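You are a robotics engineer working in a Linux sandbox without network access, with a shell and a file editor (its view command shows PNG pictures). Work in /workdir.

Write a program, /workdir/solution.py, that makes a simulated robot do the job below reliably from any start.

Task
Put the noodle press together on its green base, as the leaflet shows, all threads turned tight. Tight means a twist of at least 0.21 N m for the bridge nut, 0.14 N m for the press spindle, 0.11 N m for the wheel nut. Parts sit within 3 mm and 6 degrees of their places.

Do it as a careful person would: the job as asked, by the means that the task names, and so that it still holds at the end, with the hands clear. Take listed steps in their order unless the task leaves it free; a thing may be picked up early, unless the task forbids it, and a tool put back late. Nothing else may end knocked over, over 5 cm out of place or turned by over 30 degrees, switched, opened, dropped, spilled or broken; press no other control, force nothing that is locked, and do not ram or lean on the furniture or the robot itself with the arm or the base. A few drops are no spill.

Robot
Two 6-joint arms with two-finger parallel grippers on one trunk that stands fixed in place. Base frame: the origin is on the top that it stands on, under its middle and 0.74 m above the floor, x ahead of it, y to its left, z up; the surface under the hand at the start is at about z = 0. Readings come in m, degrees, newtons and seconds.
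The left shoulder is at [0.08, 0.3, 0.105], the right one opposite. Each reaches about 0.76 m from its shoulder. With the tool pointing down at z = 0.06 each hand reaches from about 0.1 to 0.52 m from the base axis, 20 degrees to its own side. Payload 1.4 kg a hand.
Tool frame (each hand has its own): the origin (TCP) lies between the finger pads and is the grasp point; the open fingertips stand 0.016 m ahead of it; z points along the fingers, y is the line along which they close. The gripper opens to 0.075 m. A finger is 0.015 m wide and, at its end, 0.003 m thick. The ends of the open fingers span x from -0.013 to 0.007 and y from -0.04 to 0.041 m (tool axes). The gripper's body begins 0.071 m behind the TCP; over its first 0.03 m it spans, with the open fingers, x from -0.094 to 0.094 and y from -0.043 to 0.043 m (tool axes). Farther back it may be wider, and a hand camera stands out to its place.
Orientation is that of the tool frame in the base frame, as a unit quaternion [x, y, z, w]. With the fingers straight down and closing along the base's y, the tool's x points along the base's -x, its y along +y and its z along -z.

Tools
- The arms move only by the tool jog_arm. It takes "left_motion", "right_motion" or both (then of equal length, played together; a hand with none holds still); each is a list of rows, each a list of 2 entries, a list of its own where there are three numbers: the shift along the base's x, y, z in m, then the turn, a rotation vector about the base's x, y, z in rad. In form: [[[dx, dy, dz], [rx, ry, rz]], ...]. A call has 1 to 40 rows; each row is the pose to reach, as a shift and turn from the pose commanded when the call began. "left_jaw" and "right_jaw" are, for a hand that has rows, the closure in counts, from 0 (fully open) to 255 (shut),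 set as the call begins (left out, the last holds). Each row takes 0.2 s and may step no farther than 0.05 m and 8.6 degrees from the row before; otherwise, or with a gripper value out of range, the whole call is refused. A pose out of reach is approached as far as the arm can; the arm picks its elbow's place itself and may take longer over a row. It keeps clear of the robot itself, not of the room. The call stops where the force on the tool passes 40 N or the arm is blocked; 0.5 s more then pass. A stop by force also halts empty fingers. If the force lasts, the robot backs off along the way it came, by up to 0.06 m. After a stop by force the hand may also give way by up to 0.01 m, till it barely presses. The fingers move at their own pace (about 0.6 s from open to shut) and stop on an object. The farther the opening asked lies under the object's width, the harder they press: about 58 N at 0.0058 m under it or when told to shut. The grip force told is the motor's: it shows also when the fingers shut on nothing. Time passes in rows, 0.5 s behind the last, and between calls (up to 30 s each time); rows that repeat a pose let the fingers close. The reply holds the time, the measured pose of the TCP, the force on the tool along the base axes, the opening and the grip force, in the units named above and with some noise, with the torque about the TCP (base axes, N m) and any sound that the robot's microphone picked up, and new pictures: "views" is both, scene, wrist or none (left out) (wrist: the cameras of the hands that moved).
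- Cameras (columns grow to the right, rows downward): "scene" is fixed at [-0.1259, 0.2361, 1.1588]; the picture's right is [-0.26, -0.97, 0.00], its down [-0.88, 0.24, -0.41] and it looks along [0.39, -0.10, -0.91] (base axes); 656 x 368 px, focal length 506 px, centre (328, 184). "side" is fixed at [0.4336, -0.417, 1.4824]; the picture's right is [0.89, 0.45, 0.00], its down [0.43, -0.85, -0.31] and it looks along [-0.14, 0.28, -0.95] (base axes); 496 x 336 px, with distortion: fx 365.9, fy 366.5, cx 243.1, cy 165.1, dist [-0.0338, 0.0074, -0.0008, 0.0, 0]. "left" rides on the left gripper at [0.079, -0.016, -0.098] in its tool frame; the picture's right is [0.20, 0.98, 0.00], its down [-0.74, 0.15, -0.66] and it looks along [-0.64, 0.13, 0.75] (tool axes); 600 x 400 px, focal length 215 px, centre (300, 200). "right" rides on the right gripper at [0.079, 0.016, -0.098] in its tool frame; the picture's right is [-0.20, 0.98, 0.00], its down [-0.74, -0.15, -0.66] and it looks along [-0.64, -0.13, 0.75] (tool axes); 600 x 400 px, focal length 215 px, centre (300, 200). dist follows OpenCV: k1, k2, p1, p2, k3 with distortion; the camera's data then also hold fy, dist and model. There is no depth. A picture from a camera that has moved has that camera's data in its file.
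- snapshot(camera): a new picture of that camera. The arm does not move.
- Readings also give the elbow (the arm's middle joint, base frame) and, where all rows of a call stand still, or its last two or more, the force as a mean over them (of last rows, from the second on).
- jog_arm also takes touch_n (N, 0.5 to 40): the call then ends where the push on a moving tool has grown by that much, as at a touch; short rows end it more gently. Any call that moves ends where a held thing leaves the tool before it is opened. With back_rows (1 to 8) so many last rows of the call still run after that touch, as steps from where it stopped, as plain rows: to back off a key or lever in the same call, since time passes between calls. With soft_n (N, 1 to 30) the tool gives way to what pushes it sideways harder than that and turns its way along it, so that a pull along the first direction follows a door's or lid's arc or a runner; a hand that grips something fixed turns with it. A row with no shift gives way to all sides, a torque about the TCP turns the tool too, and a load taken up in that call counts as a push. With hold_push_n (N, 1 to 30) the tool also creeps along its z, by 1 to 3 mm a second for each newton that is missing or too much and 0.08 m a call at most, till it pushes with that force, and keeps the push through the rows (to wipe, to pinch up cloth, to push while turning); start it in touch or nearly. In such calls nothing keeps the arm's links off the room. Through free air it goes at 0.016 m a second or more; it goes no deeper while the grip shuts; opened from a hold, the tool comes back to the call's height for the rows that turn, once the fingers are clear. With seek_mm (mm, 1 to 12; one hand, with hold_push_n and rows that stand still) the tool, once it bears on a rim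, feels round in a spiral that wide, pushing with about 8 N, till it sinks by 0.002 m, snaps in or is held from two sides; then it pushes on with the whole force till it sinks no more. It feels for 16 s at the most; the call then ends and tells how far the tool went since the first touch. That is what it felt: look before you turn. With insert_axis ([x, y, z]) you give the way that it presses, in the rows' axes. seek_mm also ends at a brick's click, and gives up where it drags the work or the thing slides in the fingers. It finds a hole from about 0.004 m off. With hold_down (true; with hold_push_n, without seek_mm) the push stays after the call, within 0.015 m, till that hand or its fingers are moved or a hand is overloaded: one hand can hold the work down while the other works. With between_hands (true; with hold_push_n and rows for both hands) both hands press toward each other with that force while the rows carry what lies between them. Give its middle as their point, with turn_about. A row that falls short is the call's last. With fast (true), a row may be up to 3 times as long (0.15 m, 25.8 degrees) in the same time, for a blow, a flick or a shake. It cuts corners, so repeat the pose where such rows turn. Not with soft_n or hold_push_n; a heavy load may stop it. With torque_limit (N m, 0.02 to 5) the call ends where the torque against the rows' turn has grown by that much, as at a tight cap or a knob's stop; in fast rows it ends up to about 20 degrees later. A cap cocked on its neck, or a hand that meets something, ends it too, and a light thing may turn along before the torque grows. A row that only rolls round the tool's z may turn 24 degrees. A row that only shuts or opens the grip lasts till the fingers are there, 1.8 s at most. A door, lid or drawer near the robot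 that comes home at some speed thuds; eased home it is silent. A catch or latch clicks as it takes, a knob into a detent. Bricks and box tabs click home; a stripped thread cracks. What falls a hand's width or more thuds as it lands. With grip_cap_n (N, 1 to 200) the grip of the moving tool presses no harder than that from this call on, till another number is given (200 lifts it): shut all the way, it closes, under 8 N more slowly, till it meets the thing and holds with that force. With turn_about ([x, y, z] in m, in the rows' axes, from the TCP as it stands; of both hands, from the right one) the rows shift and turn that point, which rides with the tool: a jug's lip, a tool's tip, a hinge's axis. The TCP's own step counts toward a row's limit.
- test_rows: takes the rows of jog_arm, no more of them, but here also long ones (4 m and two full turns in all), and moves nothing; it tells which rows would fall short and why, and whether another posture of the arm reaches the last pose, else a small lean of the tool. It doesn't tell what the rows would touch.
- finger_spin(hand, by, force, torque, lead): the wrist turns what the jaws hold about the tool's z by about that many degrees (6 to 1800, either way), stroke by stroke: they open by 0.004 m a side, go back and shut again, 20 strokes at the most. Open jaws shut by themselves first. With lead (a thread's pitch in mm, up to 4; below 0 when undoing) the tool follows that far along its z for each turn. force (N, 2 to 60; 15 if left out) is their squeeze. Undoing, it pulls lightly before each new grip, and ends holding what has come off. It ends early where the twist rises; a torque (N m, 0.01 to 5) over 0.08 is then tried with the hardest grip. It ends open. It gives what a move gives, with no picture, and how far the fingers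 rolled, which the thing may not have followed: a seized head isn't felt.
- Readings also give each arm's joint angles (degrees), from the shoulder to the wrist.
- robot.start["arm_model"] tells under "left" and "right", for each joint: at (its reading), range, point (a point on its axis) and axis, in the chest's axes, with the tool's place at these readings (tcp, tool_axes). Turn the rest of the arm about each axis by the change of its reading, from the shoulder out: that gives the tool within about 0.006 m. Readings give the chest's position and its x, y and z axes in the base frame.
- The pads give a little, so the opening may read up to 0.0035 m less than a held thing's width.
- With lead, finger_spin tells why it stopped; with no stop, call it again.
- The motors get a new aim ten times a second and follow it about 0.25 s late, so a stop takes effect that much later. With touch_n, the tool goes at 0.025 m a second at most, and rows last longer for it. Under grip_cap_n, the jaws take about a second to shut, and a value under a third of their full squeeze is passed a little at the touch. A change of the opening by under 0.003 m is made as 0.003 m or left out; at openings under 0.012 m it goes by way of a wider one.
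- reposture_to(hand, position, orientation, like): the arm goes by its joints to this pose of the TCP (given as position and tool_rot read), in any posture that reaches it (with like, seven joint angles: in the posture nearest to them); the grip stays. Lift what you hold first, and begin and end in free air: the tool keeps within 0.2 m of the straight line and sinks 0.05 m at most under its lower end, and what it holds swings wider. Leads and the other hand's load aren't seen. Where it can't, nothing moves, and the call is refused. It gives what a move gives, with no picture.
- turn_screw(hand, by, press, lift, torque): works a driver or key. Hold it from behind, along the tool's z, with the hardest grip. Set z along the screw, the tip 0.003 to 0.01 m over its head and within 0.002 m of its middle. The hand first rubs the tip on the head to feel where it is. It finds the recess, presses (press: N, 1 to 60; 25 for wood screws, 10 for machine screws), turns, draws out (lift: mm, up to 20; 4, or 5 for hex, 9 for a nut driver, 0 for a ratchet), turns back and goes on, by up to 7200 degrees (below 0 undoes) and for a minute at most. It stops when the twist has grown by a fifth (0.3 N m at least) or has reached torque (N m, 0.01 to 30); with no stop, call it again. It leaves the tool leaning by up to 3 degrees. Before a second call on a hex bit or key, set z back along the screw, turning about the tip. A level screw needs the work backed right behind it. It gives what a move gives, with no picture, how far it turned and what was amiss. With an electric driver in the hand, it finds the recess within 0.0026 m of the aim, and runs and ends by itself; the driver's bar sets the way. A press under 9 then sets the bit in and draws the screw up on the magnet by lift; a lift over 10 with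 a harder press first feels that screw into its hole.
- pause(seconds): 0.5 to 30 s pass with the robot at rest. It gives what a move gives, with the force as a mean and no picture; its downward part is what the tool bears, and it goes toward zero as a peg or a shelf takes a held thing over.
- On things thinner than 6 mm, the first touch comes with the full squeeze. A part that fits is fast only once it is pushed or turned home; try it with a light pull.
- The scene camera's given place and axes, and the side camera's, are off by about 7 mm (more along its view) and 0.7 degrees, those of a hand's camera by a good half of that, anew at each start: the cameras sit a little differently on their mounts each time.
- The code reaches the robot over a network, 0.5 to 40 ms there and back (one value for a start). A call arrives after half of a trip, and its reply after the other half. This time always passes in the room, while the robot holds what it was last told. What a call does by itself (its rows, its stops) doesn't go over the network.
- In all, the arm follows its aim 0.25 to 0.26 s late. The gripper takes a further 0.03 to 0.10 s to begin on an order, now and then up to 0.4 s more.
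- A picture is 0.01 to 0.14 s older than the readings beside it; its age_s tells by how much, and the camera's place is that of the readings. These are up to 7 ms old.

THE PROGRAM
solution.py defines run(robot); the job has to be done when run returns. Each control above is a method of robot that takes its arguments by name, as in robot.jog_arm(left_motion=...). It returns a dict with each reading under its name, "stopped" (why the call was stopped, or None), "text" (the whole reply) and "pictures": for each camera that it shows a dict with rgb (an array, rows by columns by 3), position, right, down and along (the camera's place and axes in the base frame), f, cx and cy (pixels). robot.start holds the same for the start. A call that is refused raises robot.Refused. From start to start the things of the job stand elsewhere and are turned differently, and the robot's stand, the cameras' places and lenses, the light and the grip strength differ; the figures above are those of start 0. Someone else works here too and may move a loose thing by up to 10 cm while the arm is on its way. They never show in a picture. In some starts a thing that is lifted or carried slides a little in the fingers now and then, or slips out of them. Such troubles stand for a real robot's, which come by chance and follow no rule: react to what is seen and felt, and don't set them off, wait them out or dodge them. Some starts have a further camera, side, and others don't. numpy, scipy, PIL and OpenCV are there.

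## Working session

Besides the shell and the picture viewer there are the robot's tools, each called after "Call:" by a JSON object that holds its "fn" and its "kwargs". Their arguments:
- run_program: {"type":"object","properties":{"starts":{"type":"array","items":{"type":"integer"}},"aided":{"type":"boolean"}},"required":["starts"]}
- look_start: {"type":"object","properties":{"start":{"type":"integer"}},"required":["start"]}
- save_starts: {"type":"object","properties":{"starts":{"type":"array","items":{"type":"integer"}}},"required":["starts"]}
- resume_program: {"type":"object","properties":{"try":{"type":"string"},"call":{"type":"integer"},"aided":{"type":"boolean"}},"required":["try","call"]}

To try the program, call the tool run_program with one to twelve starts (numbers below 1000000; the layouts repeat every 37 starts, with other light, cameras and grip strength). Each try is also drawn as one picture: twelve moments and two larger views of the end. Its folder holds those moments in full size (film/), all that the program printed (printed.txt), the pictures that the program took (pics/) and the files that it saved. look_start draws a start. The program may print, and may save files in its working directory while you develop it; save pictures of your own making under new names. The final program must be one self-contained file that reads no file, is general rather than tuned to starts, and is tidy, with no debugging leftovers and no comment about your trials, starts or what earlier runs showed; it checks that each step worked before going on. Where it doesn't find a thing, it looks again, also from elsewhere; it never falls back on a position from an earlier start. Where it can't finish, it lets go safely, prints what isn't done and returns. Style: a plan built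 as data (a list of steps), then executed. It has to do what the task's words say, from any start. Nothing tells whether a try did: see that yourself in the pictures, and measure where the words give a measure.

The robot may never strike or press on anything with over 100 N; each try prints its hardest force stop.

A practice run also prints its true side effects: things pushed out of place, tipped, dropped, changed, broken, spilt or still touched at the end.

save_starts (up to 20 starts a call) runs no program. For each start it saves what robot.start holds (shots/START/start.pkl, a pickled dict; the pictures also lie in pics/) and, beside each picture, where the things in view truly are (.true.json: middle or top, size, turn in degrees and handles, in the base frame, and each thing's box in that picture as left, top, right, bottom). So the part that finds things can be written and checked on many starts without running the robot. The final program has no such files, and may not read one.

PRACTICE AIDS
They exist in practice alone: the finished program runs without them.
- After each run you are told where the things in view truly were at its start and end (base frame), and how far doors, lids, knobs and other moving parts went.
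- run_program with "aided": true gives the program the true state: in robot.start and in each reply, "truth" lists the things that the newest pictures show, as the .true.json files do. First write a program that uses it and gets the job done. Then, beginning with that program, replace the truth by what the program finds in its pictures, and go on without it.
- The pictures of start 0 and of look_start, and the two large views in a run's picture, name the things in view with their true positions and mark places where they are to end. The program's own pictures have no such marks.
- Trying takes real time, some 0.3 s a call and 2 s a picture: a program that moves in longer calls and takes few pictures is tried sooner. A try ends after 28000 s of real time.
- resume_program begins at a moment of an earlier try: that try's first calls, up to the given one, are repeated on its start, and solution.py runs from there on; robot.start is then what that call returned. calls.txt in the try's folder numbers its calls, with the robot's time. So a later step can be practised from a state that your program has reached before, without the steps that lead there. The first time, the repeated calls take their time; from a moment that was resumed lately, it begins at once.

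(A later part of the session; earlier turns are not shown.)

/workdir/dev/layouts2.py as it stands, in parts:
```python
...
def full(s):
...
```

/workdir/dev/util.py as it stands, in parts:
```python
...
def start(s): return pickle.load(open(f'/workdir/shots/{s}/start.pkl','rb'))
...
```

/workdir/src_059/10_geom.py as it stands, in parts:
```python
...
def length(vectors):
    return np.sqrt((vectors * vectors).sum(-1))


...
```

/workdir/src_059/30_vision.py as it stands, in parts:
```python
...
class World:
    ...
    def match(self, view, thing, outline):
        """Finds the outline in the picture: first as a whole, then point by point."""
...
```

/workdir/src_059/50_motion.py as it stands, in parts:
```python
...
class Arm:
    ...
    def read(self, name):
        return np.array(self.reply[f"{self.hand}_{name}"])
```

```bash
cd /workdir/dev; export OMP_NUM_THREADS=1; cat > t5.py <<'E'
from harness import *
import glob
for kind in ('drip pan','noodle sieve'):
  R=[]
  for d in sorted(glob.glob('/workdir/runs/0[4-5]*_start*')):
    try: L=open(d+'/notes.txt').read()
    except OSError: continue
    m=re.search(r'PLACED %s \[\s*([-\d.]+)\s+([-\d.]+)\s+[-\d.]+\s*\] (.*)'%kind,L)
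    if not m: continue
    t=re.match(r'\[\(\[([-\d.]+), ([-\d.]+),',m[3]);est=np.array([float(m[1]),float(m[2])])
    true=np.array([float(t[1])-.36,float(t[2])-round(float(t[2])*20)/20])*1e3 if t else np.full(2,np.nan)
    sec=L[:m.start()].rsplit('STEP',1)[1];R.append((*est,*true,sec.count('centred'),int(d.split('/')[-1][:3])))
  R=np.array(R);print(kind,len(R),'runs',sorted(set(R[:,5].astype(int))))
  for lo in (40,50):
    Q=R[R[:,5]>=lo];print(' from',lo,len(Q),'est',np.percentile(length(Q[:,:2]),[50,75,90,100]).round(1),'regrips',(Q[:,4]>1).sum(),'est after regrip',length(Q[Q[:,4]>1,:2]).round(1))
    T=Q[np.isfinite(Q[:,2])&(length(Q[:,2:4])<6)]
    if len(T): print('  true',len(T),np.percentile(length(T[:,2:4]),[50,75,90,100]).round(1),'mean true',T[:,2:4].mean(0).round(2),'mean est',T[:,:2].mean(0).round(2),'err sd',(T[:,2:4]-T[:,:2]).std(0).round(2),'corr',np.corrcoef(T[:,:2].ravel(),T[:,2:4].ravel())[0,1].round(2))
E
python t5.py; grep -ah "centred\|PLACED" ../runs/056_*/notes.txt | grep -B2 "PLACED noodle sieve" | grep -v "^--\|drip pan" | cut -c1-90; grep -n '"noodle sieve"\|"drip pan"' -A2 ../src/20_shapes* | cut -c1-170
```

```text
drip pan 37 runs [np.int64(47), np.int64(49), np.int64(51), np.int64(53), np.int64(56)]
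 from 40 37 est [0.9 1.1 1.4 1.7] regrips 2 est after regrip [0.9 1.3]
  true 24 [1.  1.  1.4 1.4] mean true [0.08 0.17] mean est [-0.41  0.11] err sd [0.49 0.41] corr 0.75
 from 50 21 est [0.8 1.1 1.2 1.6] regrips 0 est after regrip []
  true 8 [1.  1.  1.1 1.4] mean true [0.38 0.38] mean est [-0.38  0.21] err sd [0.4  0.36] corr 0.73
noodle sieve 36 runs [np.int64(47), np.int64(49), np.int64(53), np.int64(56)]
 from 40 36 est [0.7 1.1 1.4 1.7] regrips 3 est after regrip [0.9 1.1 1.5]
  true 23 [1.  1.4 2.  2.2] mean true [0.43 0.04] mean est [0.06 0.27] err sd [0.64 0.43] corr 0.67
 from 50 20 est [0.6 0.9 1.4 1.6] regrips 1 est after regrip [1.5]
  true 7 [0.  1.  1.4 2. ] mean true [0.57 0.  ] mean est [-0.01  0.19] err sd [0.33 0.25] corr 0.61
98 centred [ 0.7 -1.   2.7] [-0.7 -0.2  3.5] [-0.2  0.5 -0.8]
PLACED noodle sieve [0.2 0.1 0.3] []
99 centred [ 0.4 -0.6  0.3] [ 0.  -0.1  1. ] [ 0.7 -0.2 -0.2]
PLACED noodle sieve [-0.4 -0.2 -0. ] []
104 centred [ 0.2 -0.3  0.1] [ 0.2 -0.3  0.1] [ 1.  -1.8  0.8]
PLACED noodle sieve [ 0.2 -0.1  0.4] []
96 centred [ 1.1 -0.1  0.7] [-0.2 -0.8  1.8] [1.1 0.3 1.1]
PLACED noodle sieve [1.3 0.1 0.1] []
105 centred [-0.2  0.5  1.2] [0.5 0.1 1.6] [0.9 0.6 1. ]
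PLACED noodle sieve [0.7 1.4 0.7] []
101 centred [-1.1 -0.1  0.3] [ 0.6 -0.3  1.6] [-1.3  0.7 -0.8]
PLACED noodle sieve [0.2 0.2 0. ] []
105 centred [-0.7  1.1  0.4] [-0.3 -0.2  0.8] [-0.5  0.  -1.4]
PLACED noodle sieve [-0.8 -0.1  0.1] []
89 centred [ 0.1 -0.1  1.1] [ 0.1 -0.1  1.1] [ 1.3 -0.9  0.5]
PLACED noodle sieve [ 0.3 -0.2 -0.2] []
120 centred [0.5 0.6 0.6] [0.2 0.1 1.6] [ 1.  -1.5  4.2]
136 centred [-2.3 -1.9 -0.9] [-1.7 -0.1 -0.1] [-0.4 -1.4  3.4]
PLACED noodle sieve [-0.4 -1.4  0.3] []
101 centred [-0.1  0.5  3.4] [-0.1  0.2  3.9] [ 0.6 -0.7  1.4]
PLACED noodle sieve [ 0.5 -0.3  0.5] []
100 centred [1.  0.5 0.8] [0.3 0.4 1. ] [ 1.8 -0.6  0.8]
PLACED noodle sieve [ 0.6 -0.7  0.3] []
111 centred [0.3 1.1 2.7] [-0.5  0.1  3.2] [-0.3  0.1  1.7]
PLACED noodle sieve [0.5 0.5 1.2] []
24:    "drip pan": [tube("rim", 51.9, 0, 16, bore=49.5)],
25:    "noodle sieve": [tube("rim", 47.5, 0, 25.5, bore=44.9)],
26-    "short pillar": [tube("dark", 11.62, 0, 54.8, 0.5)],
27-    "tall pillar": [tube("dark", 11.62, 0, 99.6, 0.5)],
```

```bash
cd /workdir && ls && cat solution.py && df -h . | tail -1 && du -sh runs && cp dev/good059.py solution.py && cat src/50_motion.py
```

```text
cache
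dev
pics
runs
shots
solution.py
src
src_047
src_050
src_056
src_059
start0
tab.py
v
def run(robot):
    print(robot.start["text"][:150])
/dev/vda        252G  4.0G   78G   5% /
2.2G	runs


# ---------------------------------------------------------------- free space and ways through it

class Trouble(Exception):
    """Something did not go as planned."""


class BadGrip(Trouble):
    """The thing has to be held differently."""


class NoWay(Trouble):
    """An arm is hemmed in."""


AMPLE = 0.04
RANDOM = np.random.default_rng(0)


@lru_cache(None)
def body_balls(kind):
    """Points all through a thing, as balls without size."""
    points = []
    for piece in SHAPES[kind]:
        if piece.half:
            section = list(product(*(np.linspace(-half, half, int(half / 0.008) + 2) for half in piece.half)))
        else:
            section = [radius * np.array([np.cos(angle), np.sin(angle)]) for radius in np.arange(piece.radius, 0, -0.018)
                       for angle in np.linspace(0, 2 * np.pi, int(radius / 0.003) + 5, endpoint=False)]
        heights = np.linspace(piece.low, piece.high, int((piece.high - piece.low) / 0.02) + 2)
        points += [(*spot, height, 0) for spot in section for height in heights]
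    return np.array(points)


def gaps_between(balls, others):
    """Distances between the surfaces of each ball and each other ball."""
    first, second = balls[..., :3], np.swapaxes(others[..., :3], -1, -2)
    square = (first**2).sum(-1, keepdims=True) - 2 * first @ second + (second**2).sum(-2, keepdims=True)
    return np.sqrt(np.maximum(square, 0)) - balls[..., 3:] - others[..., None, :, 3]


class Space:
    """The room that one arm has, with its jaws at some opening and perhaps a load (kind, pose in the tool)."""

    def __init__(self, world, hand, opening, load=None, without=(), other_q=None):
        self.hand, self.error, other = hand, world.belief["arm", hand], OTHER[hand]
        self.carried = hand_balls(hand, opening)
        self.fingers = slice(len(self.carried) - 2 * len(FINGER_BALLS), len(self.carried))
        if load:
            self.carried = np.vstack([self.carried, place_balls(load[1], body_balls(load[0]))])
        things = [(thing.kind, world.pose(thing)) for thing in world.things if thing.holder != hand and thing not in without]
        self.obstacles = [(SHAPES[kind], inverse(pose)) for kind, pose in things]
        self.bounds = np.float32([place_balls(pose, np.r_[bounding_ball(kind)][None])[0] for kind, pose in things])
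        links = true_links(other, world.stances[other].q if other_q is None else other_q, world.belief["arm", other])
        moving = np.concatenate([arm_balls(links), place_balls(links[-1], HAND_HULL)], -2).reshape(-1, 4)
        self.robot = np.float32(np.vstack([MAST_BALLS, foot_balls(hand), foot_balls(other), moving]))

    def joints(self, poses):
        return true_joints(self.hand, poses, self.error)

    def room(self, q):
        """For rows of joint angles, the least distance to anything (AMPLE at most)."""
        if len(q) > 400:
            return np.concatenate([self.room(q[i:i + 400]) for i in range(0, len(q), 400)])
        links = true_links(self.hand, q, self.error)
        arm, carried = np.float32(arm_balls(links)), np.float32(place_balls(links[-1], self.carried))
        balls = np.concatenate([carried, arm[:, 3:]], 1).reshape(-1, 4)
        gaps = np.minimum(balls[:, 2] - balls[:, 3], gaps_between(balls, self.robot).min(-1))
        for (pieces, into), near in zip(self.obstacles, gaps_between(self.bounds, balls) < AMPLE):
            if near.any():
                local = carry(into, balls[near, :3])
                gaps[near] = np.min([gaps[near]] + [piece_distance(piece, local) - balls[near, 3] for piece in pieces], 0)
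        gaps = gaps.reshape(len(q), len(self.carried) + arm.shape[1] - 3) - 3 * MM
        gaps[:, self.fingers] += 7 * MM
        own = gaps_between(carried[:, ::2], arm[:, :11]).min((1, 2))
        wrist_out = carry(inverse(links[0]), links[4][:, None, :3, 3])[:, 0, 0] - 0.05
        return np.min([gaps.min(1), own, wrist_out], 0).clip(None, AMPLE)

    def ease(self, poses):
        """For tool poses: 1 where they are comfortable, 0 or less where they can't be taken."""
        q = self.joints(poses.reshape(-1, 4, 4))
        ease = np.minimum((joint_leeway(q) - 2.5 * DEG) / (6 * DEG), ramp(q[:, 2], 27 * DEG, 50 * DEG))
        ease[ease > 0] = np.minimum(ease[ease > 0], (self.room(q[ease > 0]) - 2 * MM) / (4 * MM))
        return ease.reshape(poses.shape[:-2])

    def way(self, start, goal):
        """Postures between which the arm can move straight in its joints."""
        ends = np.array([start, goal])
        rooms = self.room(ends)
        for margin, tries in ((0.025, 120), (0.014, 400), (0.007, 1200)):

            def reach(first, last):
                q = np.linspace(first, last, int(joint_travel(last - first) / margin) + 2)
                wanted = np.minimum(margin, (rooms - 1.5 * MM + 0.15 * joint_travel(q[:, None] - ends)).min(1))
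                for i in range(0, len(q), 16):
                    blocked = np.flatnonzero(self.room(q[i:i + 16]) < wanted[i:i + 16])
                    if len(blocked):
                        return q[max(i + blocked[0] - 2, 0)]
                return last

            way = connect(start, goal, reach, tries)
            if way:
                return shorten(way, reach)
        raise NoWay("there is no free way for the arm")


def joint_travel(change):
    """About how far any point of the arm moves for a change of its joints."""
    return length(change * [0.5, 0.5, 0.45, 0.27, 0.2, 0.14])


def connect(start, goal, reach, tries):
    """Grows a tree of postures from either end till they meet."""
    if reach(start, goal) is goal:
        return [start, goal]
    trees = [[start]], [[goal]]

    def grow(tree, target):
        branch = tree[joint_travel(np.array([branch[-1] for branch in tree]) - target).argmin()]
        end = reach(branch[-1], target)
        if joint_travel(end - branch[-1]) > 0:
            tree.append(branch + [end])
        return end

    for attempt in range(tries):
        own, other = trees[attempt % 2], trees[1 - attempt % 2]
        upward = np.array([0, -0.5, -0.3, 0, 0, 0]) + RANDOM.normal(size=6) * [0.4, 0.3, 0.3, 0.4, 0.4, 0.6]
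        target = own[RANDOM.integers(len(own))][-1] + RANDOM.uniform(0.1, 1) * upward
        end = grow(own, np.clip(target, JOINT_LOW + 4 * DEG, JOINT_HIGH - 4 * DEG))
        if own[-1][-1] is end and grow(other, end) is end:
            return trees[0][-1] + trees[1][-1][-2::-1]
    return None


def shorten(way, reach):
    for _ in range(2 if len(way) > 2 else 0):
        rest = [q for first, last in zip(way, way[1:]) for q in np.linspace(first, last, 4)[1:]]
        way = way[:1]
        while rest:
            farthest = next((i for i in range(len(rest) - 1, 0, -1) if reach(way[-1], rest[i]) is rest[i]), 0)
            way, rest = way + [rest[farthest]], rest[farthest + 1:]
    return way


# ---------------------------------------------------------------- moving an arm

def paced(hand, q, speed):
    """Rows along a finely given path that start and end gently."""
    poses = tool_pose(hand, q)
    steps = step_between(poses[:-1], poses[1:])
    rows = np.max([length(steps[:, :3]) / 0.045, length(steps[:, 3:]) / (8 * DEG),
                   np.abs(np.diff(q, axis=0)).max(1) / (12 * DEG)], 0) / speed
    done = np.r_[0, np.cumsum(rows + 1e-9)]
    shares = np.r_[0.3, 0.7, np.ones(int(done[-1])), 0.6, 0.25] if done[-1] > 0.4 else np.ones(1)
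    return np.array([np.interp(np.cumsum(shares) / shares.sum() * done[-1], done, joint) for joint in q.T]).T


class Arm:
    """Moves one arm in true coordinates.  Its aim is the posture it would have if nothing held it back."""

    def __init__(self, robot, world, hand):
        self.robot, self.world, self.hand = robot, world, hand
        self.aim, self.reply, self.held, self.hold = self.q, robot.start, None, None

    @property
    def q(self):
        return self.world.stances[self.hand].q

    @property
    def opening(self):
        return self.world.stances[self.hand].opening

    @property
    def pose(self):
        return self.world.tool(self.hand)

    @property
    def aimed_pose(self):
        return self.world.arm_at(self.hand, self.aim + self.world.belief[self.world.stances[self.hand]])[0]

    def joints(self, poses):
        belief = self.world.belief
        return true_joints(self.hand, poses, belief["arm", self.hand]) - belief[self.world.stances[self.hand]]

    def space(self, without=()):
        load = self.held and (self.held.kind, self.world.local(self.held))
        return Space(self.world, self.hand, self.opening, load, without)

    def strain(self, q, push):
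        """How far beyond each posture the soft joints must aim for the tool to push down with that force."""
        return -push * tool_slopes(self.hand, q)[:, 2] / JOINT_STIFFNESS

    def follow(self, q, pressing=False, push=0.0, opening=None, **options):
        """Runs through postures, one a row; tells whether it came to their end."""
        if opening is not None:
            options[self.hand + "_jaw"] = int(np.clip(round(255 * (1 - opening / FULL_OPENING)), 0, 255))
        q = q + self.strain(q, push) if push else q
        while len(q):
            rows = step_between(tool_pose(self.hand, self.aim), tool_pose(self.hand, q[:40]))
            count = np.r_[length(rows[:, 3:]) > 140 * DEG, True].argmax()
            options[self.hand + "_motion"] = rows[:count].reshape(-1, 2, 3).tolist()
            self.reply = self.robot.jog_arm(**options)
            self.world.note(self.reply)
            whole = not self.reply["stopped"] and "out of reach" not in self.reply["text"]
            self.aim, q = q[count - 1] if whole and (pressing or count < len(q)) else self.q, q[count:]
            self.check_hold(self.reply)
            if not whole:
                return False
        return True

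    def check_hold(self, reply):
        if self.held and (self.opening < 0.25 * self.hold.width or "left the tool" in reply["text"]):
            self.world.lose(self.held)
            self.held, self.aim = None, self.q
            raise Trouble("it slipped out of the fingers")

    def glide(self, pose, speed=0.6, **options):
        """Moves the tool in a straight line."""
        start = self.aimed_pose
        q = self.joints(nudged(start, np.linspace(0, 1, 30)[:, None] * step_between(start, pose)))
        return self.follow(paced(self.hand, q, speed), **options)

    def nudge(self, step):
        """Shifts and turns the aim of a tool that may be touching something."""
        return self.glide(nudged(self.aimed_pose, step), 0.35, pressing=True)

    def ease_off(self):
        """Takes back a push of unknown size and direction."""
        start, slopes = self.pose[2, 3], tool_slopes(self.hand, self.q)
        for _ in range(8):
            force = self.read("force") * [1, 1, self.pose[2, 3] < start + 0.002]
            force = np.r_[force[:2] * (length(force[:2]) > 3), force[2] * (force[2] > 2)]
            if not force.any():
                return
            give = 0.28 * slopes / JOINT_STIFFNESS @ slopes.T @ force
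            self.glide(shift(*unit(give) * np.clip(length(give), 0.0025, 0.007)) @ self.pose)

    def travel(self, goal, **options):
        """Moves to a posture round whatever is in the way."""
        way = self.space().way(self.aim, goal)
        rows = [paced(self.hand, np.linspace(first, last, 40), 0.8 if self.held else 1.0) for first, last in zip(way, way[1:])]
        if not self.follow(np.vstack(rows), **options):
            raise Trouble("the arm was stopped on its way")

    def settle(self, pose, within=0.7 * MM, tries=4):
        """Makes up for the joints' friction till the tool is at the pose or meets something; tells how far off it stays."""
        for _ in range(tries):
            miss = step_between(self.pose, pose)
            arrived = length(miss[:3] * [1, 1, 0.6]) < within and length(miss[3:]) < max(0.7 * DEG, 5 * within)
            if arrived or (length(miss[:3]) > 0.005 and self.read("force") @ unit(miss[:3]) < -8):
                break
            self.glide(pose)
        return length((self.pose - pose)[:3, 3])

    def stay(self, rows=1, **options):
        return self.follow(np.tile(self.aim, (rows, 1)), **{"pressing": True, **options})

    def relax(self, push=0.0):
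        """Takes the aim back to where the arm is, but for a downward push."""
        self.follow(paced(self.hand, np.linspace(self.aim, self.q, 8), 0.9), push=push, pressing=True)

    def grasp(self):
        """Shuts the jaws; tells whether they meet what the hold expects."""
        self.stay(opening=0, grip_cap_n=200)
        return max(self.hold.width - 0.005, 0.3 * self.hold.width) < self.opening < self.hold.width + 0.003

    def attach(self, thing, spin):
        """From now on the grasped thing rides with the tool; its frame is spun so that it matches the hold."""
        thing.anchor = thing.anchor @ spin
        self.world.hand_over(thing, self.hand, spread_of(0.1, 0.1))
        self.world.loosen(thing, spread_of([0.4, 3, 0.4], [2, 0.7, 2]), np.zeros(3))
        self.world.pinch(thing, self.hold.pinched)
        self.held = thing

    def release(self):
        """Stops pressing, then opens the jaws."""
        self.relax()
        if self.held:
            self.world.hand_over(self.held, None, spread_of(1, 1))
        self.held = None
        self.stay(opening=self.hold.opening, pressing=False)

    def read(self, name):
        return np.array(self.reply[f"{self.hand}_{name}"])
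```

```bash
cd /workdir && cat src/70_job.py
```

```text
# ---------------------------------------------------------------- the job

# A part goes to x on the base, in or on another part.  Heights (mm) are those of its foot: where it
# begins to engage and where it ends.  It goes the last millimetres (turn) only by turning, and a
# thread must then bear the torque (N m).
Step = namedtuple("Step", "kind x on entry seat turn torque", defaults=[0, 0])
PLAN = [
    Step("drip pan", 0, "base", 22, 18),
    Step("noodle sieve", 0, "drip pan", 35, 21),
    Step("short pillar", ROD_X, "base", 211, 18),
    Step("short pillar", -ROD_X, "base", 211, 18),
    Step("barrel yoke", 0, "base", 211, 73),
    Step("noodle die", 0, "barrel yoke", 89, 83),
    Step("dough barrel", 0, "noodle die", 97, 86),
    Step("wooden plunger", 0, "dough barrel", 146, 86),
    Step("thrust pad", 0, "wooden plunger", 165, 158),
    Step("tall pillar", ROD_X, "base", 211, 83),
    Step("tall pillar", -ROD_X, "base", 211, 83),
    Step("press bridge", 0, "base", 211, 183),
    Step("bridge nut", ROD_X, "base", 211, 197, 7.3, 0.21),
    Step("bridge nut", -ROD_X, "base", 211, 197, 7.3, 0.21),
    Step("press spindle", 0, "press bridge", 207, 176, 9.5, 0.14),
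    Step("hand wheel", 0, "press spindle", 247, 225, 9),
    Step("wheel nut", 0, "press spindle", 247, 237, 5.5, 0.11),
]
OUTLOOKS = np.array([[-12, -15, 87, 80, -8, -72], [-2, -22, 99, 78, -33, -99], [54, -2, 88, 77, -53, -106],
                     [89, -20, 108, 81, -64, -104], [58, -18, 94, 81, 21, 72], [1, -24, 104, 81, 42, 104]]) * DEG
SURVEY = [*OUTLOOKS[:4], PARK, *OUTLOOKS[4:], PARK]
SWINGS = np.array([0, -16, 10]) * DEG
ATTEMPTS = 16


class Job:
    def __init__(self, robot):
        self.robot, self.world = robot, World()
        self.mishaps = Trouble, robot.Refused, ValueError, cv2.error
        self.world.note(robot.start)
        self.arms = {hand: Arm(robot, self.world, hand) for hand in SIDE}
        self.views, self.wanted = [], None
        self.ruled_out, self.failed_grips, self.spent_spots = [], [], []

    # ------------------------------------------------------------ seeing

    def rise(self, arm):
        """Lifts the tool straight up, leaning it outward as much as the wrist needs."""
        start = arm.pose
        tilts = np.arange(0, 60, 2)[:, None] * DEG * np.r_[0, 0, 0, np.sin(arm.q[0]), -np.cos(arm.q[0]), 0]
        path = [arm.q]
        for height in np.arange(0.015, 0.28 - start[2, 3], 0.015):
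            q = arm.joints(shift(z=height) @ nudged(start, tilts))
            path.append(q[np.minimum(joint_leeway(q), 3 * DEG).argmax()])
        if len(path) > 1:
            arm.follow(paced(arm.hand, np.array(path), 0.5))

    def pictures(self, *arms):
        """New views from the cameras of these arms."""
        reply = self.robot.jog_arm(views="wrist", **{arm.hand + "_motion": [[[0, 0, 0], [0, 0, 0]]] for arm in arms})
        self.world.note(reply)
        for arm in self.arms.values():
            arm.check_hold(reply)
        return [self.world.view(arm.hand, reply["pictures"][arm.hand]) for arm in arms]

    def overviews(self):
        return [self.world.view(camera, self.robot.snapshot(camera=camera)["pictures"][camera])
                for camera in self.robot.start["pictures"] if camera not in SIDE]

    @contextmanager
    def keeping_views(self):
        try:
            yield
        finally:
            self.world.kept = []

    def gather(self, swing):
        """Adds views of the whole table to the kept ones, from outlooks that are swung aside by an angle."""
        for hand, postures in (("left", [PARK]), ("right", SURVEY), ("left", SURVEY)):
            for q in postures:
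                self.arms[hand].travel(mirrored(hand, q if q is PARK else q + np.r_[swing, np.zeros(5)]))
                if q is not PARK:
                    self.world.kept += self.pictures(self.arms[hand])
        self.world.kept += self.overviews()

    def survey(self):
        world = self.world
        world.kept = [world.view(camera, picture) for camera, picture in self.robot.start["pictures"].items()]
        for arm in self.arms.values():
            self.rise(arm)
        for swing in SWINGS:
            self.gather(swing)
            if sum(len(sightings(world, view, ["base"], 0.6)) for view in world.kept) >= 4:
                break
        map_table(world, world.kept)
        if missing(world, "base"):
            raise Trouble("the base is nowhere to be seen")
        find_leaflet(world, world.kept, world.the("base"))
        world.add("wall", backward(world.pose(world.the("base"))), spread_of(1, 1))
        if not take_stock(world, world.kept):
            self.gather(SWINGS[1])
            take_stock(world, world.kept)
        align_spokes(world, world.kept, world.the("hand wheel"))
        world.kept = []

    def look(self, *arms):
        """Fits the world to new pictures from these arms; gives each seen thing's support."""
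        self.views = self.pictures(*arms)
        supports = self.study(self.views)
        doubtful = built_support(supports) < 0.3 * len(arms)
        if doubtful and follow_base(self.world, self.views + self.overviews()) > 0.006:
            raise Trouble("the base has shifted")
        return supports

    def study(self, views):
        world = self.world
        for thing in world.present:
            if thing.holder:
                world.loosen(thing, spread_of([0.4, 0.1, 0.4], 0.5), np.zeros(3))
            else:
                world.loosen(thing, resting_spread(thing.kind, thing.anchor, 0.3, 0.1))
        supports, changed = world.supports(world.fit(views)), False
        for thing, support in supports.items():
            if thing.holder:
                changed |= self.follow_slide(views, thing, support)
            elif support < 0.3 and not thing.fitted and thing.kind != "base":
                if paints_of(thing.kind) or thing is self.wanted or len(views) > 2:
                    thing.lost = True
                    changed |= locate(world, views, thing, NEARBY, least_support(thing.kind) + 0.1)
                    thing.lost = False
            if thing.kind == "hand wheel" and not thing.holder and (support > 0.3 or changed):
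                align_spokes(world, views, thing)
        return world.supports(world.fit(views)) if changed else supports

    def follow_slide(self, views, thing, support):
        """Tries whether the views show a held thing slid, tipped or swivelled in the fingers."""
        if support > (0.9 if len(views) > 1 else 0.6):
            return False
        world, arm, large = self.world, self.arms[thing.holder], bounding_ball(thing.kind)[1] > 0.025
        top = max([0] + [piece.high for piece in SHAPES[thing.kind] if 2.2 * piece.radius > arm.opening])
        drops = np.arange(0, max(top - inverse(world.local(thing))[2, 3], MM, 0.008 * (support < 0.75)), 0.007)
        slid = [shift(*-drop * arm.pose[2, :3]) @ world.local(thing) for drop in drops]
        turned = [turn(1, angle * DEG) @ pose for pose in slid[:2] for angle in (-10, 10) if large and support < 0.75]
        if support < 0.4:
            turned.append(inverse(arm.hold.pose))
        if support < 0.4 and thing.kind in BARS:
            turned += [pose @ turn(2, angle * DEG) for pose in (slid[0], turned[-1]) for angle in (8, -8, 16, -16, 24, -24, 32, -32)]
        spread = spread_of([2.5, 1, 2.5], [2, 4, 2] if large else [1, 2, 1])
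        better = world.try_poses(views, thing, slid, spread, support + 0.07)
        return (world.try_poses(views, thing, turned, spread, max(support + 0.15, better + 0.03)) or better) > 0

    def find_on_base(self, step, thing):
        """Looks from two sides whether a thing is in its place, or stuck on the way there."""
        world, seat = self.world, self.seat_pose(step)
        for arm in sorted(self.arms.values(), key=lambda arm: length((arm.pose - seat)[:3, 3])):
            arm.travel(viewpoint(world, arm.space(), middle_of(thing.kind, seat), 0.22, 40 * DEG))
        support = self.look(*self.arms.values()).get(thing, 0.65)
        poses = list(seat @ shift(z=np.linspace(step.turn, step.entry - step.seat, 3) * MM))
        for piece in SHAPES[thing.kind]:
            if piece.colour == "hole":
                poses += list(poses[0] @ shift(piece.x) @ turn(2, np.array([8, -8, 16, -16]) * DEG) @ shift(-piece.x))
        if world.try_poses(self.views, thing, [seat, *poses], spread_of(4, 4), max(support - 0.05, 0.4)):
            thing.lost = False
        thing.fitted = self.sits(thing, seat, step.turn * MM * bool(step.torque))

    def sits(self, thing, seat, leeway=0.0):
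        """Whether the thing is seen on its seat, or up to so far above it."""
        pose = inverse(seat) @ self.world.pose(thing)
        off = pose[:3, 3] - np.clip(pose[2, 3], 0, leeway) * UP
        return not thing.lost and length(off) < 0.0035 and pose[2, 2] > np.cos(6 * DEG)

    def look_at(self, arm, point, distance, elevation, across=None):
        """Adds a view of a point on the table to the kept ones."""
        self.park(self.arms[OTHER[arm.hand]])
        arm.travel(viewpoint(self.world, arm.space(), point, distance, elevation * DEG, across))
        self.look(arm)
        self.world.kept += self.views

    def nearest_arms(self, point):
        return sorted(self.arms.values(), key=lambda arm: length(arm_root(arm.hand) - point))

    def find(self, thing):
        """Seeks a lost thing: from over its last place with either hand, then all over the table."""
        world = self.world
        last = middle_of(thing.kind, world.pose(thing)) * [1, 1, 0]
        with self.keeping_views():
            for arm in self.nearest_arms(last):
                self.look_at(arm, last, 0.32, 65)
                reach = NEARBY * (2 if paints_of(thing.kind) else 1)
                if locate(world, world.kept, thing, reach, least_support(thing.kind) + 0.1, True, self.ruled_out):
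                    break
            else:
                self.gather(RANDOM.uniform(*SWINGS[1:]))
                self.study(world.kept[2:])
                if not locate(world, world.kept, thing, ANYWHERE, least_support(thing.kind), True, self.ruled_out):
                    self.ruled_out = []
                    raise Trouble("it is nowhere to be seen")
        if thing.kind not in LYING:
            self.inspect(thing)

    def inspect(self, thing):
        """Looks closely at a thing, from above and from where its ends differ most, to tell how it rests."""
        world, kind = self.world, thing.kind
        arm = self.nearest_arms(world.pose(thing)[:3, 3])[0]
        with self.keeping_views():
            for distance, elevation in ((0.18, 70), (0.13 + height_of(kind) / 2, 35)):
                pose = world.pose(thing)
                across = pose[:3, 2] if kind in LYING else np.cross(UP, pose[:3, 2])
                self.look_at(arm, middle_of(kind, pose), distance, elevation, across)
                thing.lost = True
                locate(world, world.kept, thing, 0.06, 0.3, True, hunches=[pose])
            if thing.lost:
                self.ruled_out.append(middle_of(kind, world.pose(thing)))
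                raise Trouble("a close look doesn't show it")
            settle_attitude(world, world.kept, thing)

    # ------------------------------------------------------------ taking and setting down

    def park(self, arm):
        if joint_travel(arm.q - mirrored(arm.hand, PARK)) > 0.03:
            arm.travel(mirrored(arm.hand, PARK))

    def untangle(self):
        """Makes room when an arm is hemmed in: each hand backs off to where it has most, and an empty one parks."""
        for arm in self.arms.values():
            with suppress(*self.mishaps):
                poses = shift(*0.02 * np.mgrid[-1:2, -1:2, 0:3].reshape(3, -1)) @ arm.pose
                q = arm.joints(poses)
                rooms = arm.space().room(q) + arm.space().room((q + arm.q) / 2)
                arm.glide(poses[np.argmax(rooms - (joint_leeway(q) < 0))], 0.3)
                if not arm.held:
                    self.park(arm)

    def allowed(self, hand, pose):
        """Whether a grip is worth trying: it hasn't failed, and the robot's own guard lets the tool there."""
        arm = self.arms[hand]
        if any(length(step_between(pose, failed) / spread_of(15, 20)) < 1 for failed in self.failed_grips):
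            return False
        if min(length(pose[:2, 3] - arm_root(side)[:2]) for side in SIDE) > 0.27 and pose[0, 3] > 0.2:
            return True
        self.park(self.arms[OTHER[hand]])
        rows = step_between(tool_pose(hand, arm.aim), tool_pose(hand, np.linspace(arm.aim, arm.joints(shift(z=-0.004) @ pose), 40)))
        return not re.search(r"40 \(row", self.robot.test_rows(**{hand + "_motion": rows.reshape(-1, 2, 3).tolist()})["text"])

    def approach(self, thing, transfer):
        """Puts the open fingers round the thing, checking on the way that it is there; tells whether they got there."""
        world, arm, hold = self.world, self.arms[transfer.hand], transfer.hold

        def above(height):
            pose = world.pose(thing) @ transfer.spin @ hold.pose
            return pose @ shift(z=-height) if transfer.towed or thing.holder else shift(z=height) @ pose

        planned, clear, arm.hold = above(0), above(hover(thing.kind)), hold
        if not thing.holder:
            self.park(self.arms[OTHER[arm.hand]])
        arm.stay(opening=hold.opening)
        arm.travel(arm.joints(clear))
        for height in (0.015, 0.0):
            if self.look(arm).get(thing, 1) < least_support(thing.kind) - 0.19 and not thing.holder:
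                self.ruled_out.append(middle_of(thing.kind, world.pose(thing)))
                self.failed_grips.append(planned)
                world.lose(thing)
            if thing.lost or length(step_between(planned, above(0)) / spread_of(12, 12)) > 1:
                arm.glide(clear)
                raise Trouble("it isn't where it was")
            arm.glide(above(height))
        return arm.settle(above(0), 1.2 * MM) < 0.004

    def pick(self, thing, transfer):
        arm, planned = self.arms[transfer.hand], self.world.pose(thing) @ transfer.spin @ transfer.hold.pose
        grasped = self.approach(thing, transfer) and arm.grasp()
        taken_at, lift = arm.pose, shift(z=lift_for(self.world, thing))
        if grasped:
            arm.attach(thing, transfer.spin)
            arm.glide(lift @ taken_at, 0.4)
            if arm.read("force")[2] > -8 or (arm.pose - lift @ taken_at)[2, 3] > -0.025:
                arm.settle(lift @ taken_at, 0.012, 1)
                self.look(arm)
                return
        self.failed_grips.append(planned)
        arm.release()
        arm.glide(lift @ taken_at)
        self.look(arm)
        raise Trouble("the fingers didn't get it")

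    def turn_over(self, thing):
        """Passes a thing that is held from beneath to the other hand, which holds it from above."""
        giver, taker = self.arms[thing.holder], self.arms[OTHER[thing.holder]]
        transfer = Chooser(self.world, thing).meeting(giver)
        giver.travel(giver.joints(transfer.goal @ inverse(self.world.local(thing))))
        grasped = self.approach(thing, transfer) and taker.grasp()
        emptied = giver if grasped else taker
        emptied.release()
        if grasped:
            taker.attach(thing, transfer.spin)
        emptied.glide(emptied.pose @ shift(z=-hover(thing.kind)))
        self.look(giver, taker)
        if not grasped:
            raise BadGrip("the other hand didn't get it")

    def tow(self, thing, transfer):
        """Drags the thing over the table, and looks where it has got to."""
        world, arm = self.world, self.arms[transfer.hand]
        way = shift(*(transfer.goal - world.pose(thing))[:2, 3])
        self.approach(thing, transfer)
        arm.stay(opening=0, grip_cap_n=30)
        arm.glide(way @ arm.pose, 0.25, push=0 if transfer.hold.width else 3, pressing=True)
        arm.release()
        arm.glide(arm.pose @ shift(z=-hover(thing.kind)))
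        world.put(thing, transfer.goal, spread_of(1, 1))
        world.lose(thing)

    def watch(self, berth, elevation):
        """Sends the other hand to where its camera sees the berth's entry from the side."""
        world, arm, watcher = self.world, berth.arm, self.arms[OTHER[berth.arm.hand]]
        space, mouth = Space(world, watcher.hand, watcher.opening, other_q=berth.postures()), berth.seat()[:3, 3] + berth.entry * UP
        across = mouth - (arm.pose @ world.mount(arm.hand))[:3, 3]
        watcher.travel(viewpoint(world, space, mouth, 0.18, elevation, across))

    def bring(self, berth, elevation=20 * DEG):
        """Carries the held thing to just over its entry, and lines it up under both cameras.

        Tells whether they show it held in a way that leaves the hand room to go on.
        """
        arm = berth.arm
        self.park(self.arms[OTHER[arm.hand]])
        arm.travel(arm.joints(berth.tool(berth.entry + 0.022)))
        self.watch(berth, elevation)
        for height in (0.01, 0.004):
            if self.look(*self.arms.values()).get(berth.thing, 1) < 0.2 or not berth.has_room:
                return False
            arm.glide(berth.tool(berth.entry + height))
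        arm.settle(berth.tool(berth.entry + 0.003), 0.9 * MM)
        if length(berth.offset[:2]) > 0.007:
            arm.ease_off()
            arm.glide(shift(z=0.02) @ arm.pose)
            raise Trouble("it is held up on its way")
        return True

    def let_go(self, berth, height=0.0, on=None):
        """Leaves the thing at this height over its seat; tells whether both cameras then show it there."""
        world, arm, thing = self.world, berth.arm, berth.thing
        left_at, seat = world.pose(thing), shift(z=height) @ berth.seat()
        aside = np.clip((left_at - seat)[:2, 3], -MM, MM) if on else (left_at - seat)[:2, 3]
        arm.release()
        thing.fitted = bool(on)
        world.put(thing, shift(*aside) @ seat @ turn(2, yaw_of(inverse(seat) @ left_at)),
                  spread_of([1, 1, 0.5], [0.3, 0.3, 1]) if on else resting_spread(thing.kind, seat, 2, 2), on)
        arm.glide(shift(z=0.02) @ arm.pose, 0.4)
        views = self.pictures(*self.arms.values())
        support = self.study(views).get(thing, 1)
        if support < 0.6 and not world.try_poses(views, thing, [left_at], spread_of(3, 4), max(support + 0.2, 0.55)) and support < 0.25:
            world.lose(thing)
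        arm.glide(shift(z=berth.entry - height - berth.rest + 0.008) @ arm.pose, 0.6)
        return self.sits(thing, shift(z=height) @ berth.seat())

    def set_down(self, arm, spot=None):
        """Puts the held thing on the table."""
        if spot is None:
            spot = Chooser(self.world, arm.held, self.spent_spots).spot_for(arm.hand, arm.hold)
        self.spent_spots.append(middle_of(arm.held.kind, spot))
        berth = Berth(arm, arm.held, spot.copy, hover(arm.held.kind) - 0.022, False)
        self.bring(berth, 30 * DEG)
        berth.sink(0, 0.5 * MM)
        self.let_go(berth)

    def lower(self, arm):
        """Puts the held thing straight down on whatever is under it."""
        start, thing = arm.pose, arm.held
        for _ in range(40):
            arm.nudge(np.r_[-0.01 * UP, 0, 0, 0])
            if arm.read("force")[2] > 5.5:
                break
        arm.release()
        self.world.lose(thing)
        arm.glide(start)

    def put_away(self, arm):
        try:
            self.set_down(arm)
        except BadGrip:
            with suppress(NoWay):
                arm.travel(Chooser(self.world, arm.held).over_table(arm))
            self.lower(arm)

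    # ------------------------------------------------------------ the steps

    def place_of(self, step):
        return self.world.pose(self.world.the("base")) @ shift(step.x * MM, 0, step.seat * MM)

    def seat_pose(self, step):
        """Where a part goes in: as near to its place as the part that takes it allows."""
        seat, below = self.place_of(step), self.world.pose(self.world.the(step.on))
        aside = (below @ shift(step.x * MM, 0, step.entry * MM - below[2, 3]) - seat)[:2, 3]
        return shift(*unit(aside) * max(length(aside) - 0.5 * MM, 0)) @ seat

    def take(self, step, thing):
        """Gets the thing into a hand, held so that it can go to its place."""
        for _ in range(6):
            if thing.lost:
                self.find(thing)
            if thing.kind in LYING:
                self.inspect(thing)
            rise = (step.entry - step.seat) * MM + 0.025
            transfer = Chooser(self.world, thing, self.spent_spots).choose(self.seat_pose(step), rise, step.turn > 0, self.allowed)
            if not transfer:
                self.failed_grips = []
                self.world.lose(thing)
                raise Trouble("neither hand can take it where it seems to be")
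            if transfer.towed:
                self.tow(thing, transfer)
                continue
            self.pick(thing, transfer)
            if thing.kind in BARS and self.world.pose(thing)[2, 2] < 0.7:
                self.turn_over(thing)
            if transfer.goal is None:
                return
            self.set_down(self.arms[thing.holder], transfer.goal)
        raise Trouble("no grip suits its place")

    def fit(self, step, thing, attempt):
        """Puts the held thing in its place, or into the start of its thread."""
        arm = self.arms[thing.holder]
        berth = Berth(arm, thing, partial(self.seat_pose, step), (step.entry - step.seat) * MM, step.turn > 0,
                      slide=0.04 if step.x and not step.turn else 0.0)
        if not self.bring(berth, (20, 40, 10)[attempt % 3] * DEG):
            raise BadGrip("it isn't in the fingers as it was taken")
        height, look = step.turn * MM if step.torque else 0.0, partial(self.look, *self.arms.values())
        has_play, off_centre = not (step.turn or step.x), 2 * MM if colour_of(thing.kind) == "rim" else 1.1 * MM
        try:
            berth.insert(step.turn * MM + berth.rest, look)
            if step.turn and not step.torque:
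                berth.key()
            look()
            if not berth.is_down(height + berth.rest) or length(berth.offset[:2]) > 0.005:
                raise Trouble("it doesn't go in")
            if step.torque:
                berth.start_thread()
            if has_play:
                berth.centre(self.place_of(step))
        except Trouble:
            if berth.withdraw() or not arm.held:
                raise
        thing.fitted = self.let_go(berth, height, self.world.the("base"))
        if thing.fitted and has_play and length(berth.way_to(self.place_of(step))) > off_centre:
            berth.regrip()
            berth.centre(self.place_of(step))
            thing.fitted = self.let_go(berth, height, self.world.the("base"))
        if not thing.fitted:
            raise Trouble("it doesn't sit in its place")

    def screw(self, step, thing):
        """Turns a thing that has caught its thread down till it is tight."""
        world, chooser = self.world, Chooser(self.world, thing)
        hand, hold = chooser.options[chooser.rate_goal(self.seat_pose(step), 0.035, True).argmax()]
        arm, seat = self.arms[hand], partial(self.seat_pose, step)
        arm.hold, height = hold, np.clip((world.pose(thing) - seat())[2, 3], MM, step.turn * MM)
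        berth = Berth(arm, thing, seat, 0.012, True)
        self.park(self.arms[OTHER[hand]])
        arm.stay(opening=hold.opening)
        arm.travel(arm.joints(berth.tool(height + 0.025)))
        self.watch(berth, 20 * DEG)
        self.look(*self.arms.values())
        arm.glide(berth.tool(height))
        arm.settle(berth.tool(height), 1.2 * MM)
        world.loosen(thing, spread_of([0, 0, step.turn / 2], 0))
        try:
            berth.tighten(height, step.torque)
        except Trouble:
            arm.release()
            arm.glide(shift(z=0.025) @ arm.pose)
            self.look(*self.arms.values())
            raise
        world.put(thing, seat(), spread_of(1, 1))
        if not self.let_go(berth, 0.0, world.the("base")):
            raise Trouble("it is tight short of its place")

    def do(self, step):
        """Carries a step out; after a mishap it goes on from whatever state that left."""
        spare = [thing for thing in self.world.things if thing.kind == step.kind and not thing.fitted]
        thing = min(spare, key=lambda thing: (thing.lost, length((self.world.pose(thing) - self.seat_pose(step))[:2, 3])))
        self.wanted, regrip = thing, False
        self.ruled_out, self.failed_grips, self.spent_spots = [], [], []
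        for attempt in range(ATTEMPTS):
            held_before = bool(thing.holder)
            try:
                if thing.holder and regrip:
                    self.put_away(self.arms[thing.holder])
                    if thing.kind in TUMBLING and not thing.lost:
                        self.inspect(thing)
                aside = length((self.world.pose(thing) - self.seat_pose(step))[:2, 3])
                if not (thing.fitted or thing.holder) and aside < (0.08 if thing.lost else 0.02):
                    self.find_on_base(step, thing)
                if not (thing.fitted or thing.holder):
                    self.take(step, thing)
                if not thing.fitted:
                    self.fit(step, thing, attempt)
                if step.torque:
                    self.screw(step, thing)
                return
            except self.mishaps as trouble:
                print(f"{step.kind}: {trouble}")
                regrip = isinstance(trouble, BadGrip) or (held_before and not regrip)
                if isinstance(trouble, NoWay):
                    self.untangle()
        raise Trouble(f"the {step.kind} could not be fitted")

    def leave(self):
        """Sets down what is still held, and clears the hands off the work."""
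        for arm in sorted(self.arms.values(), key=lambda arm: not arm.held):
            for empty in (self.put_away, self.put_away, self.lower):
                with suppress(*self.mishaps):
                    if arm.held:
                        empty(arm)
            with suppress(*self.mishaps):
                self.park(arm)


def run(robot):
    job, steps = Job(robot), list(PLAN)
    try:
        job.survey()
        while steps:
            job.do(steps[0])
            steps.pop(0)
    except job.mishaps as trouble:
        print(f"Stopped: {trouble}.  Not done: {', '.join(step.kind for step in steps)}.")
    job.leave()
```

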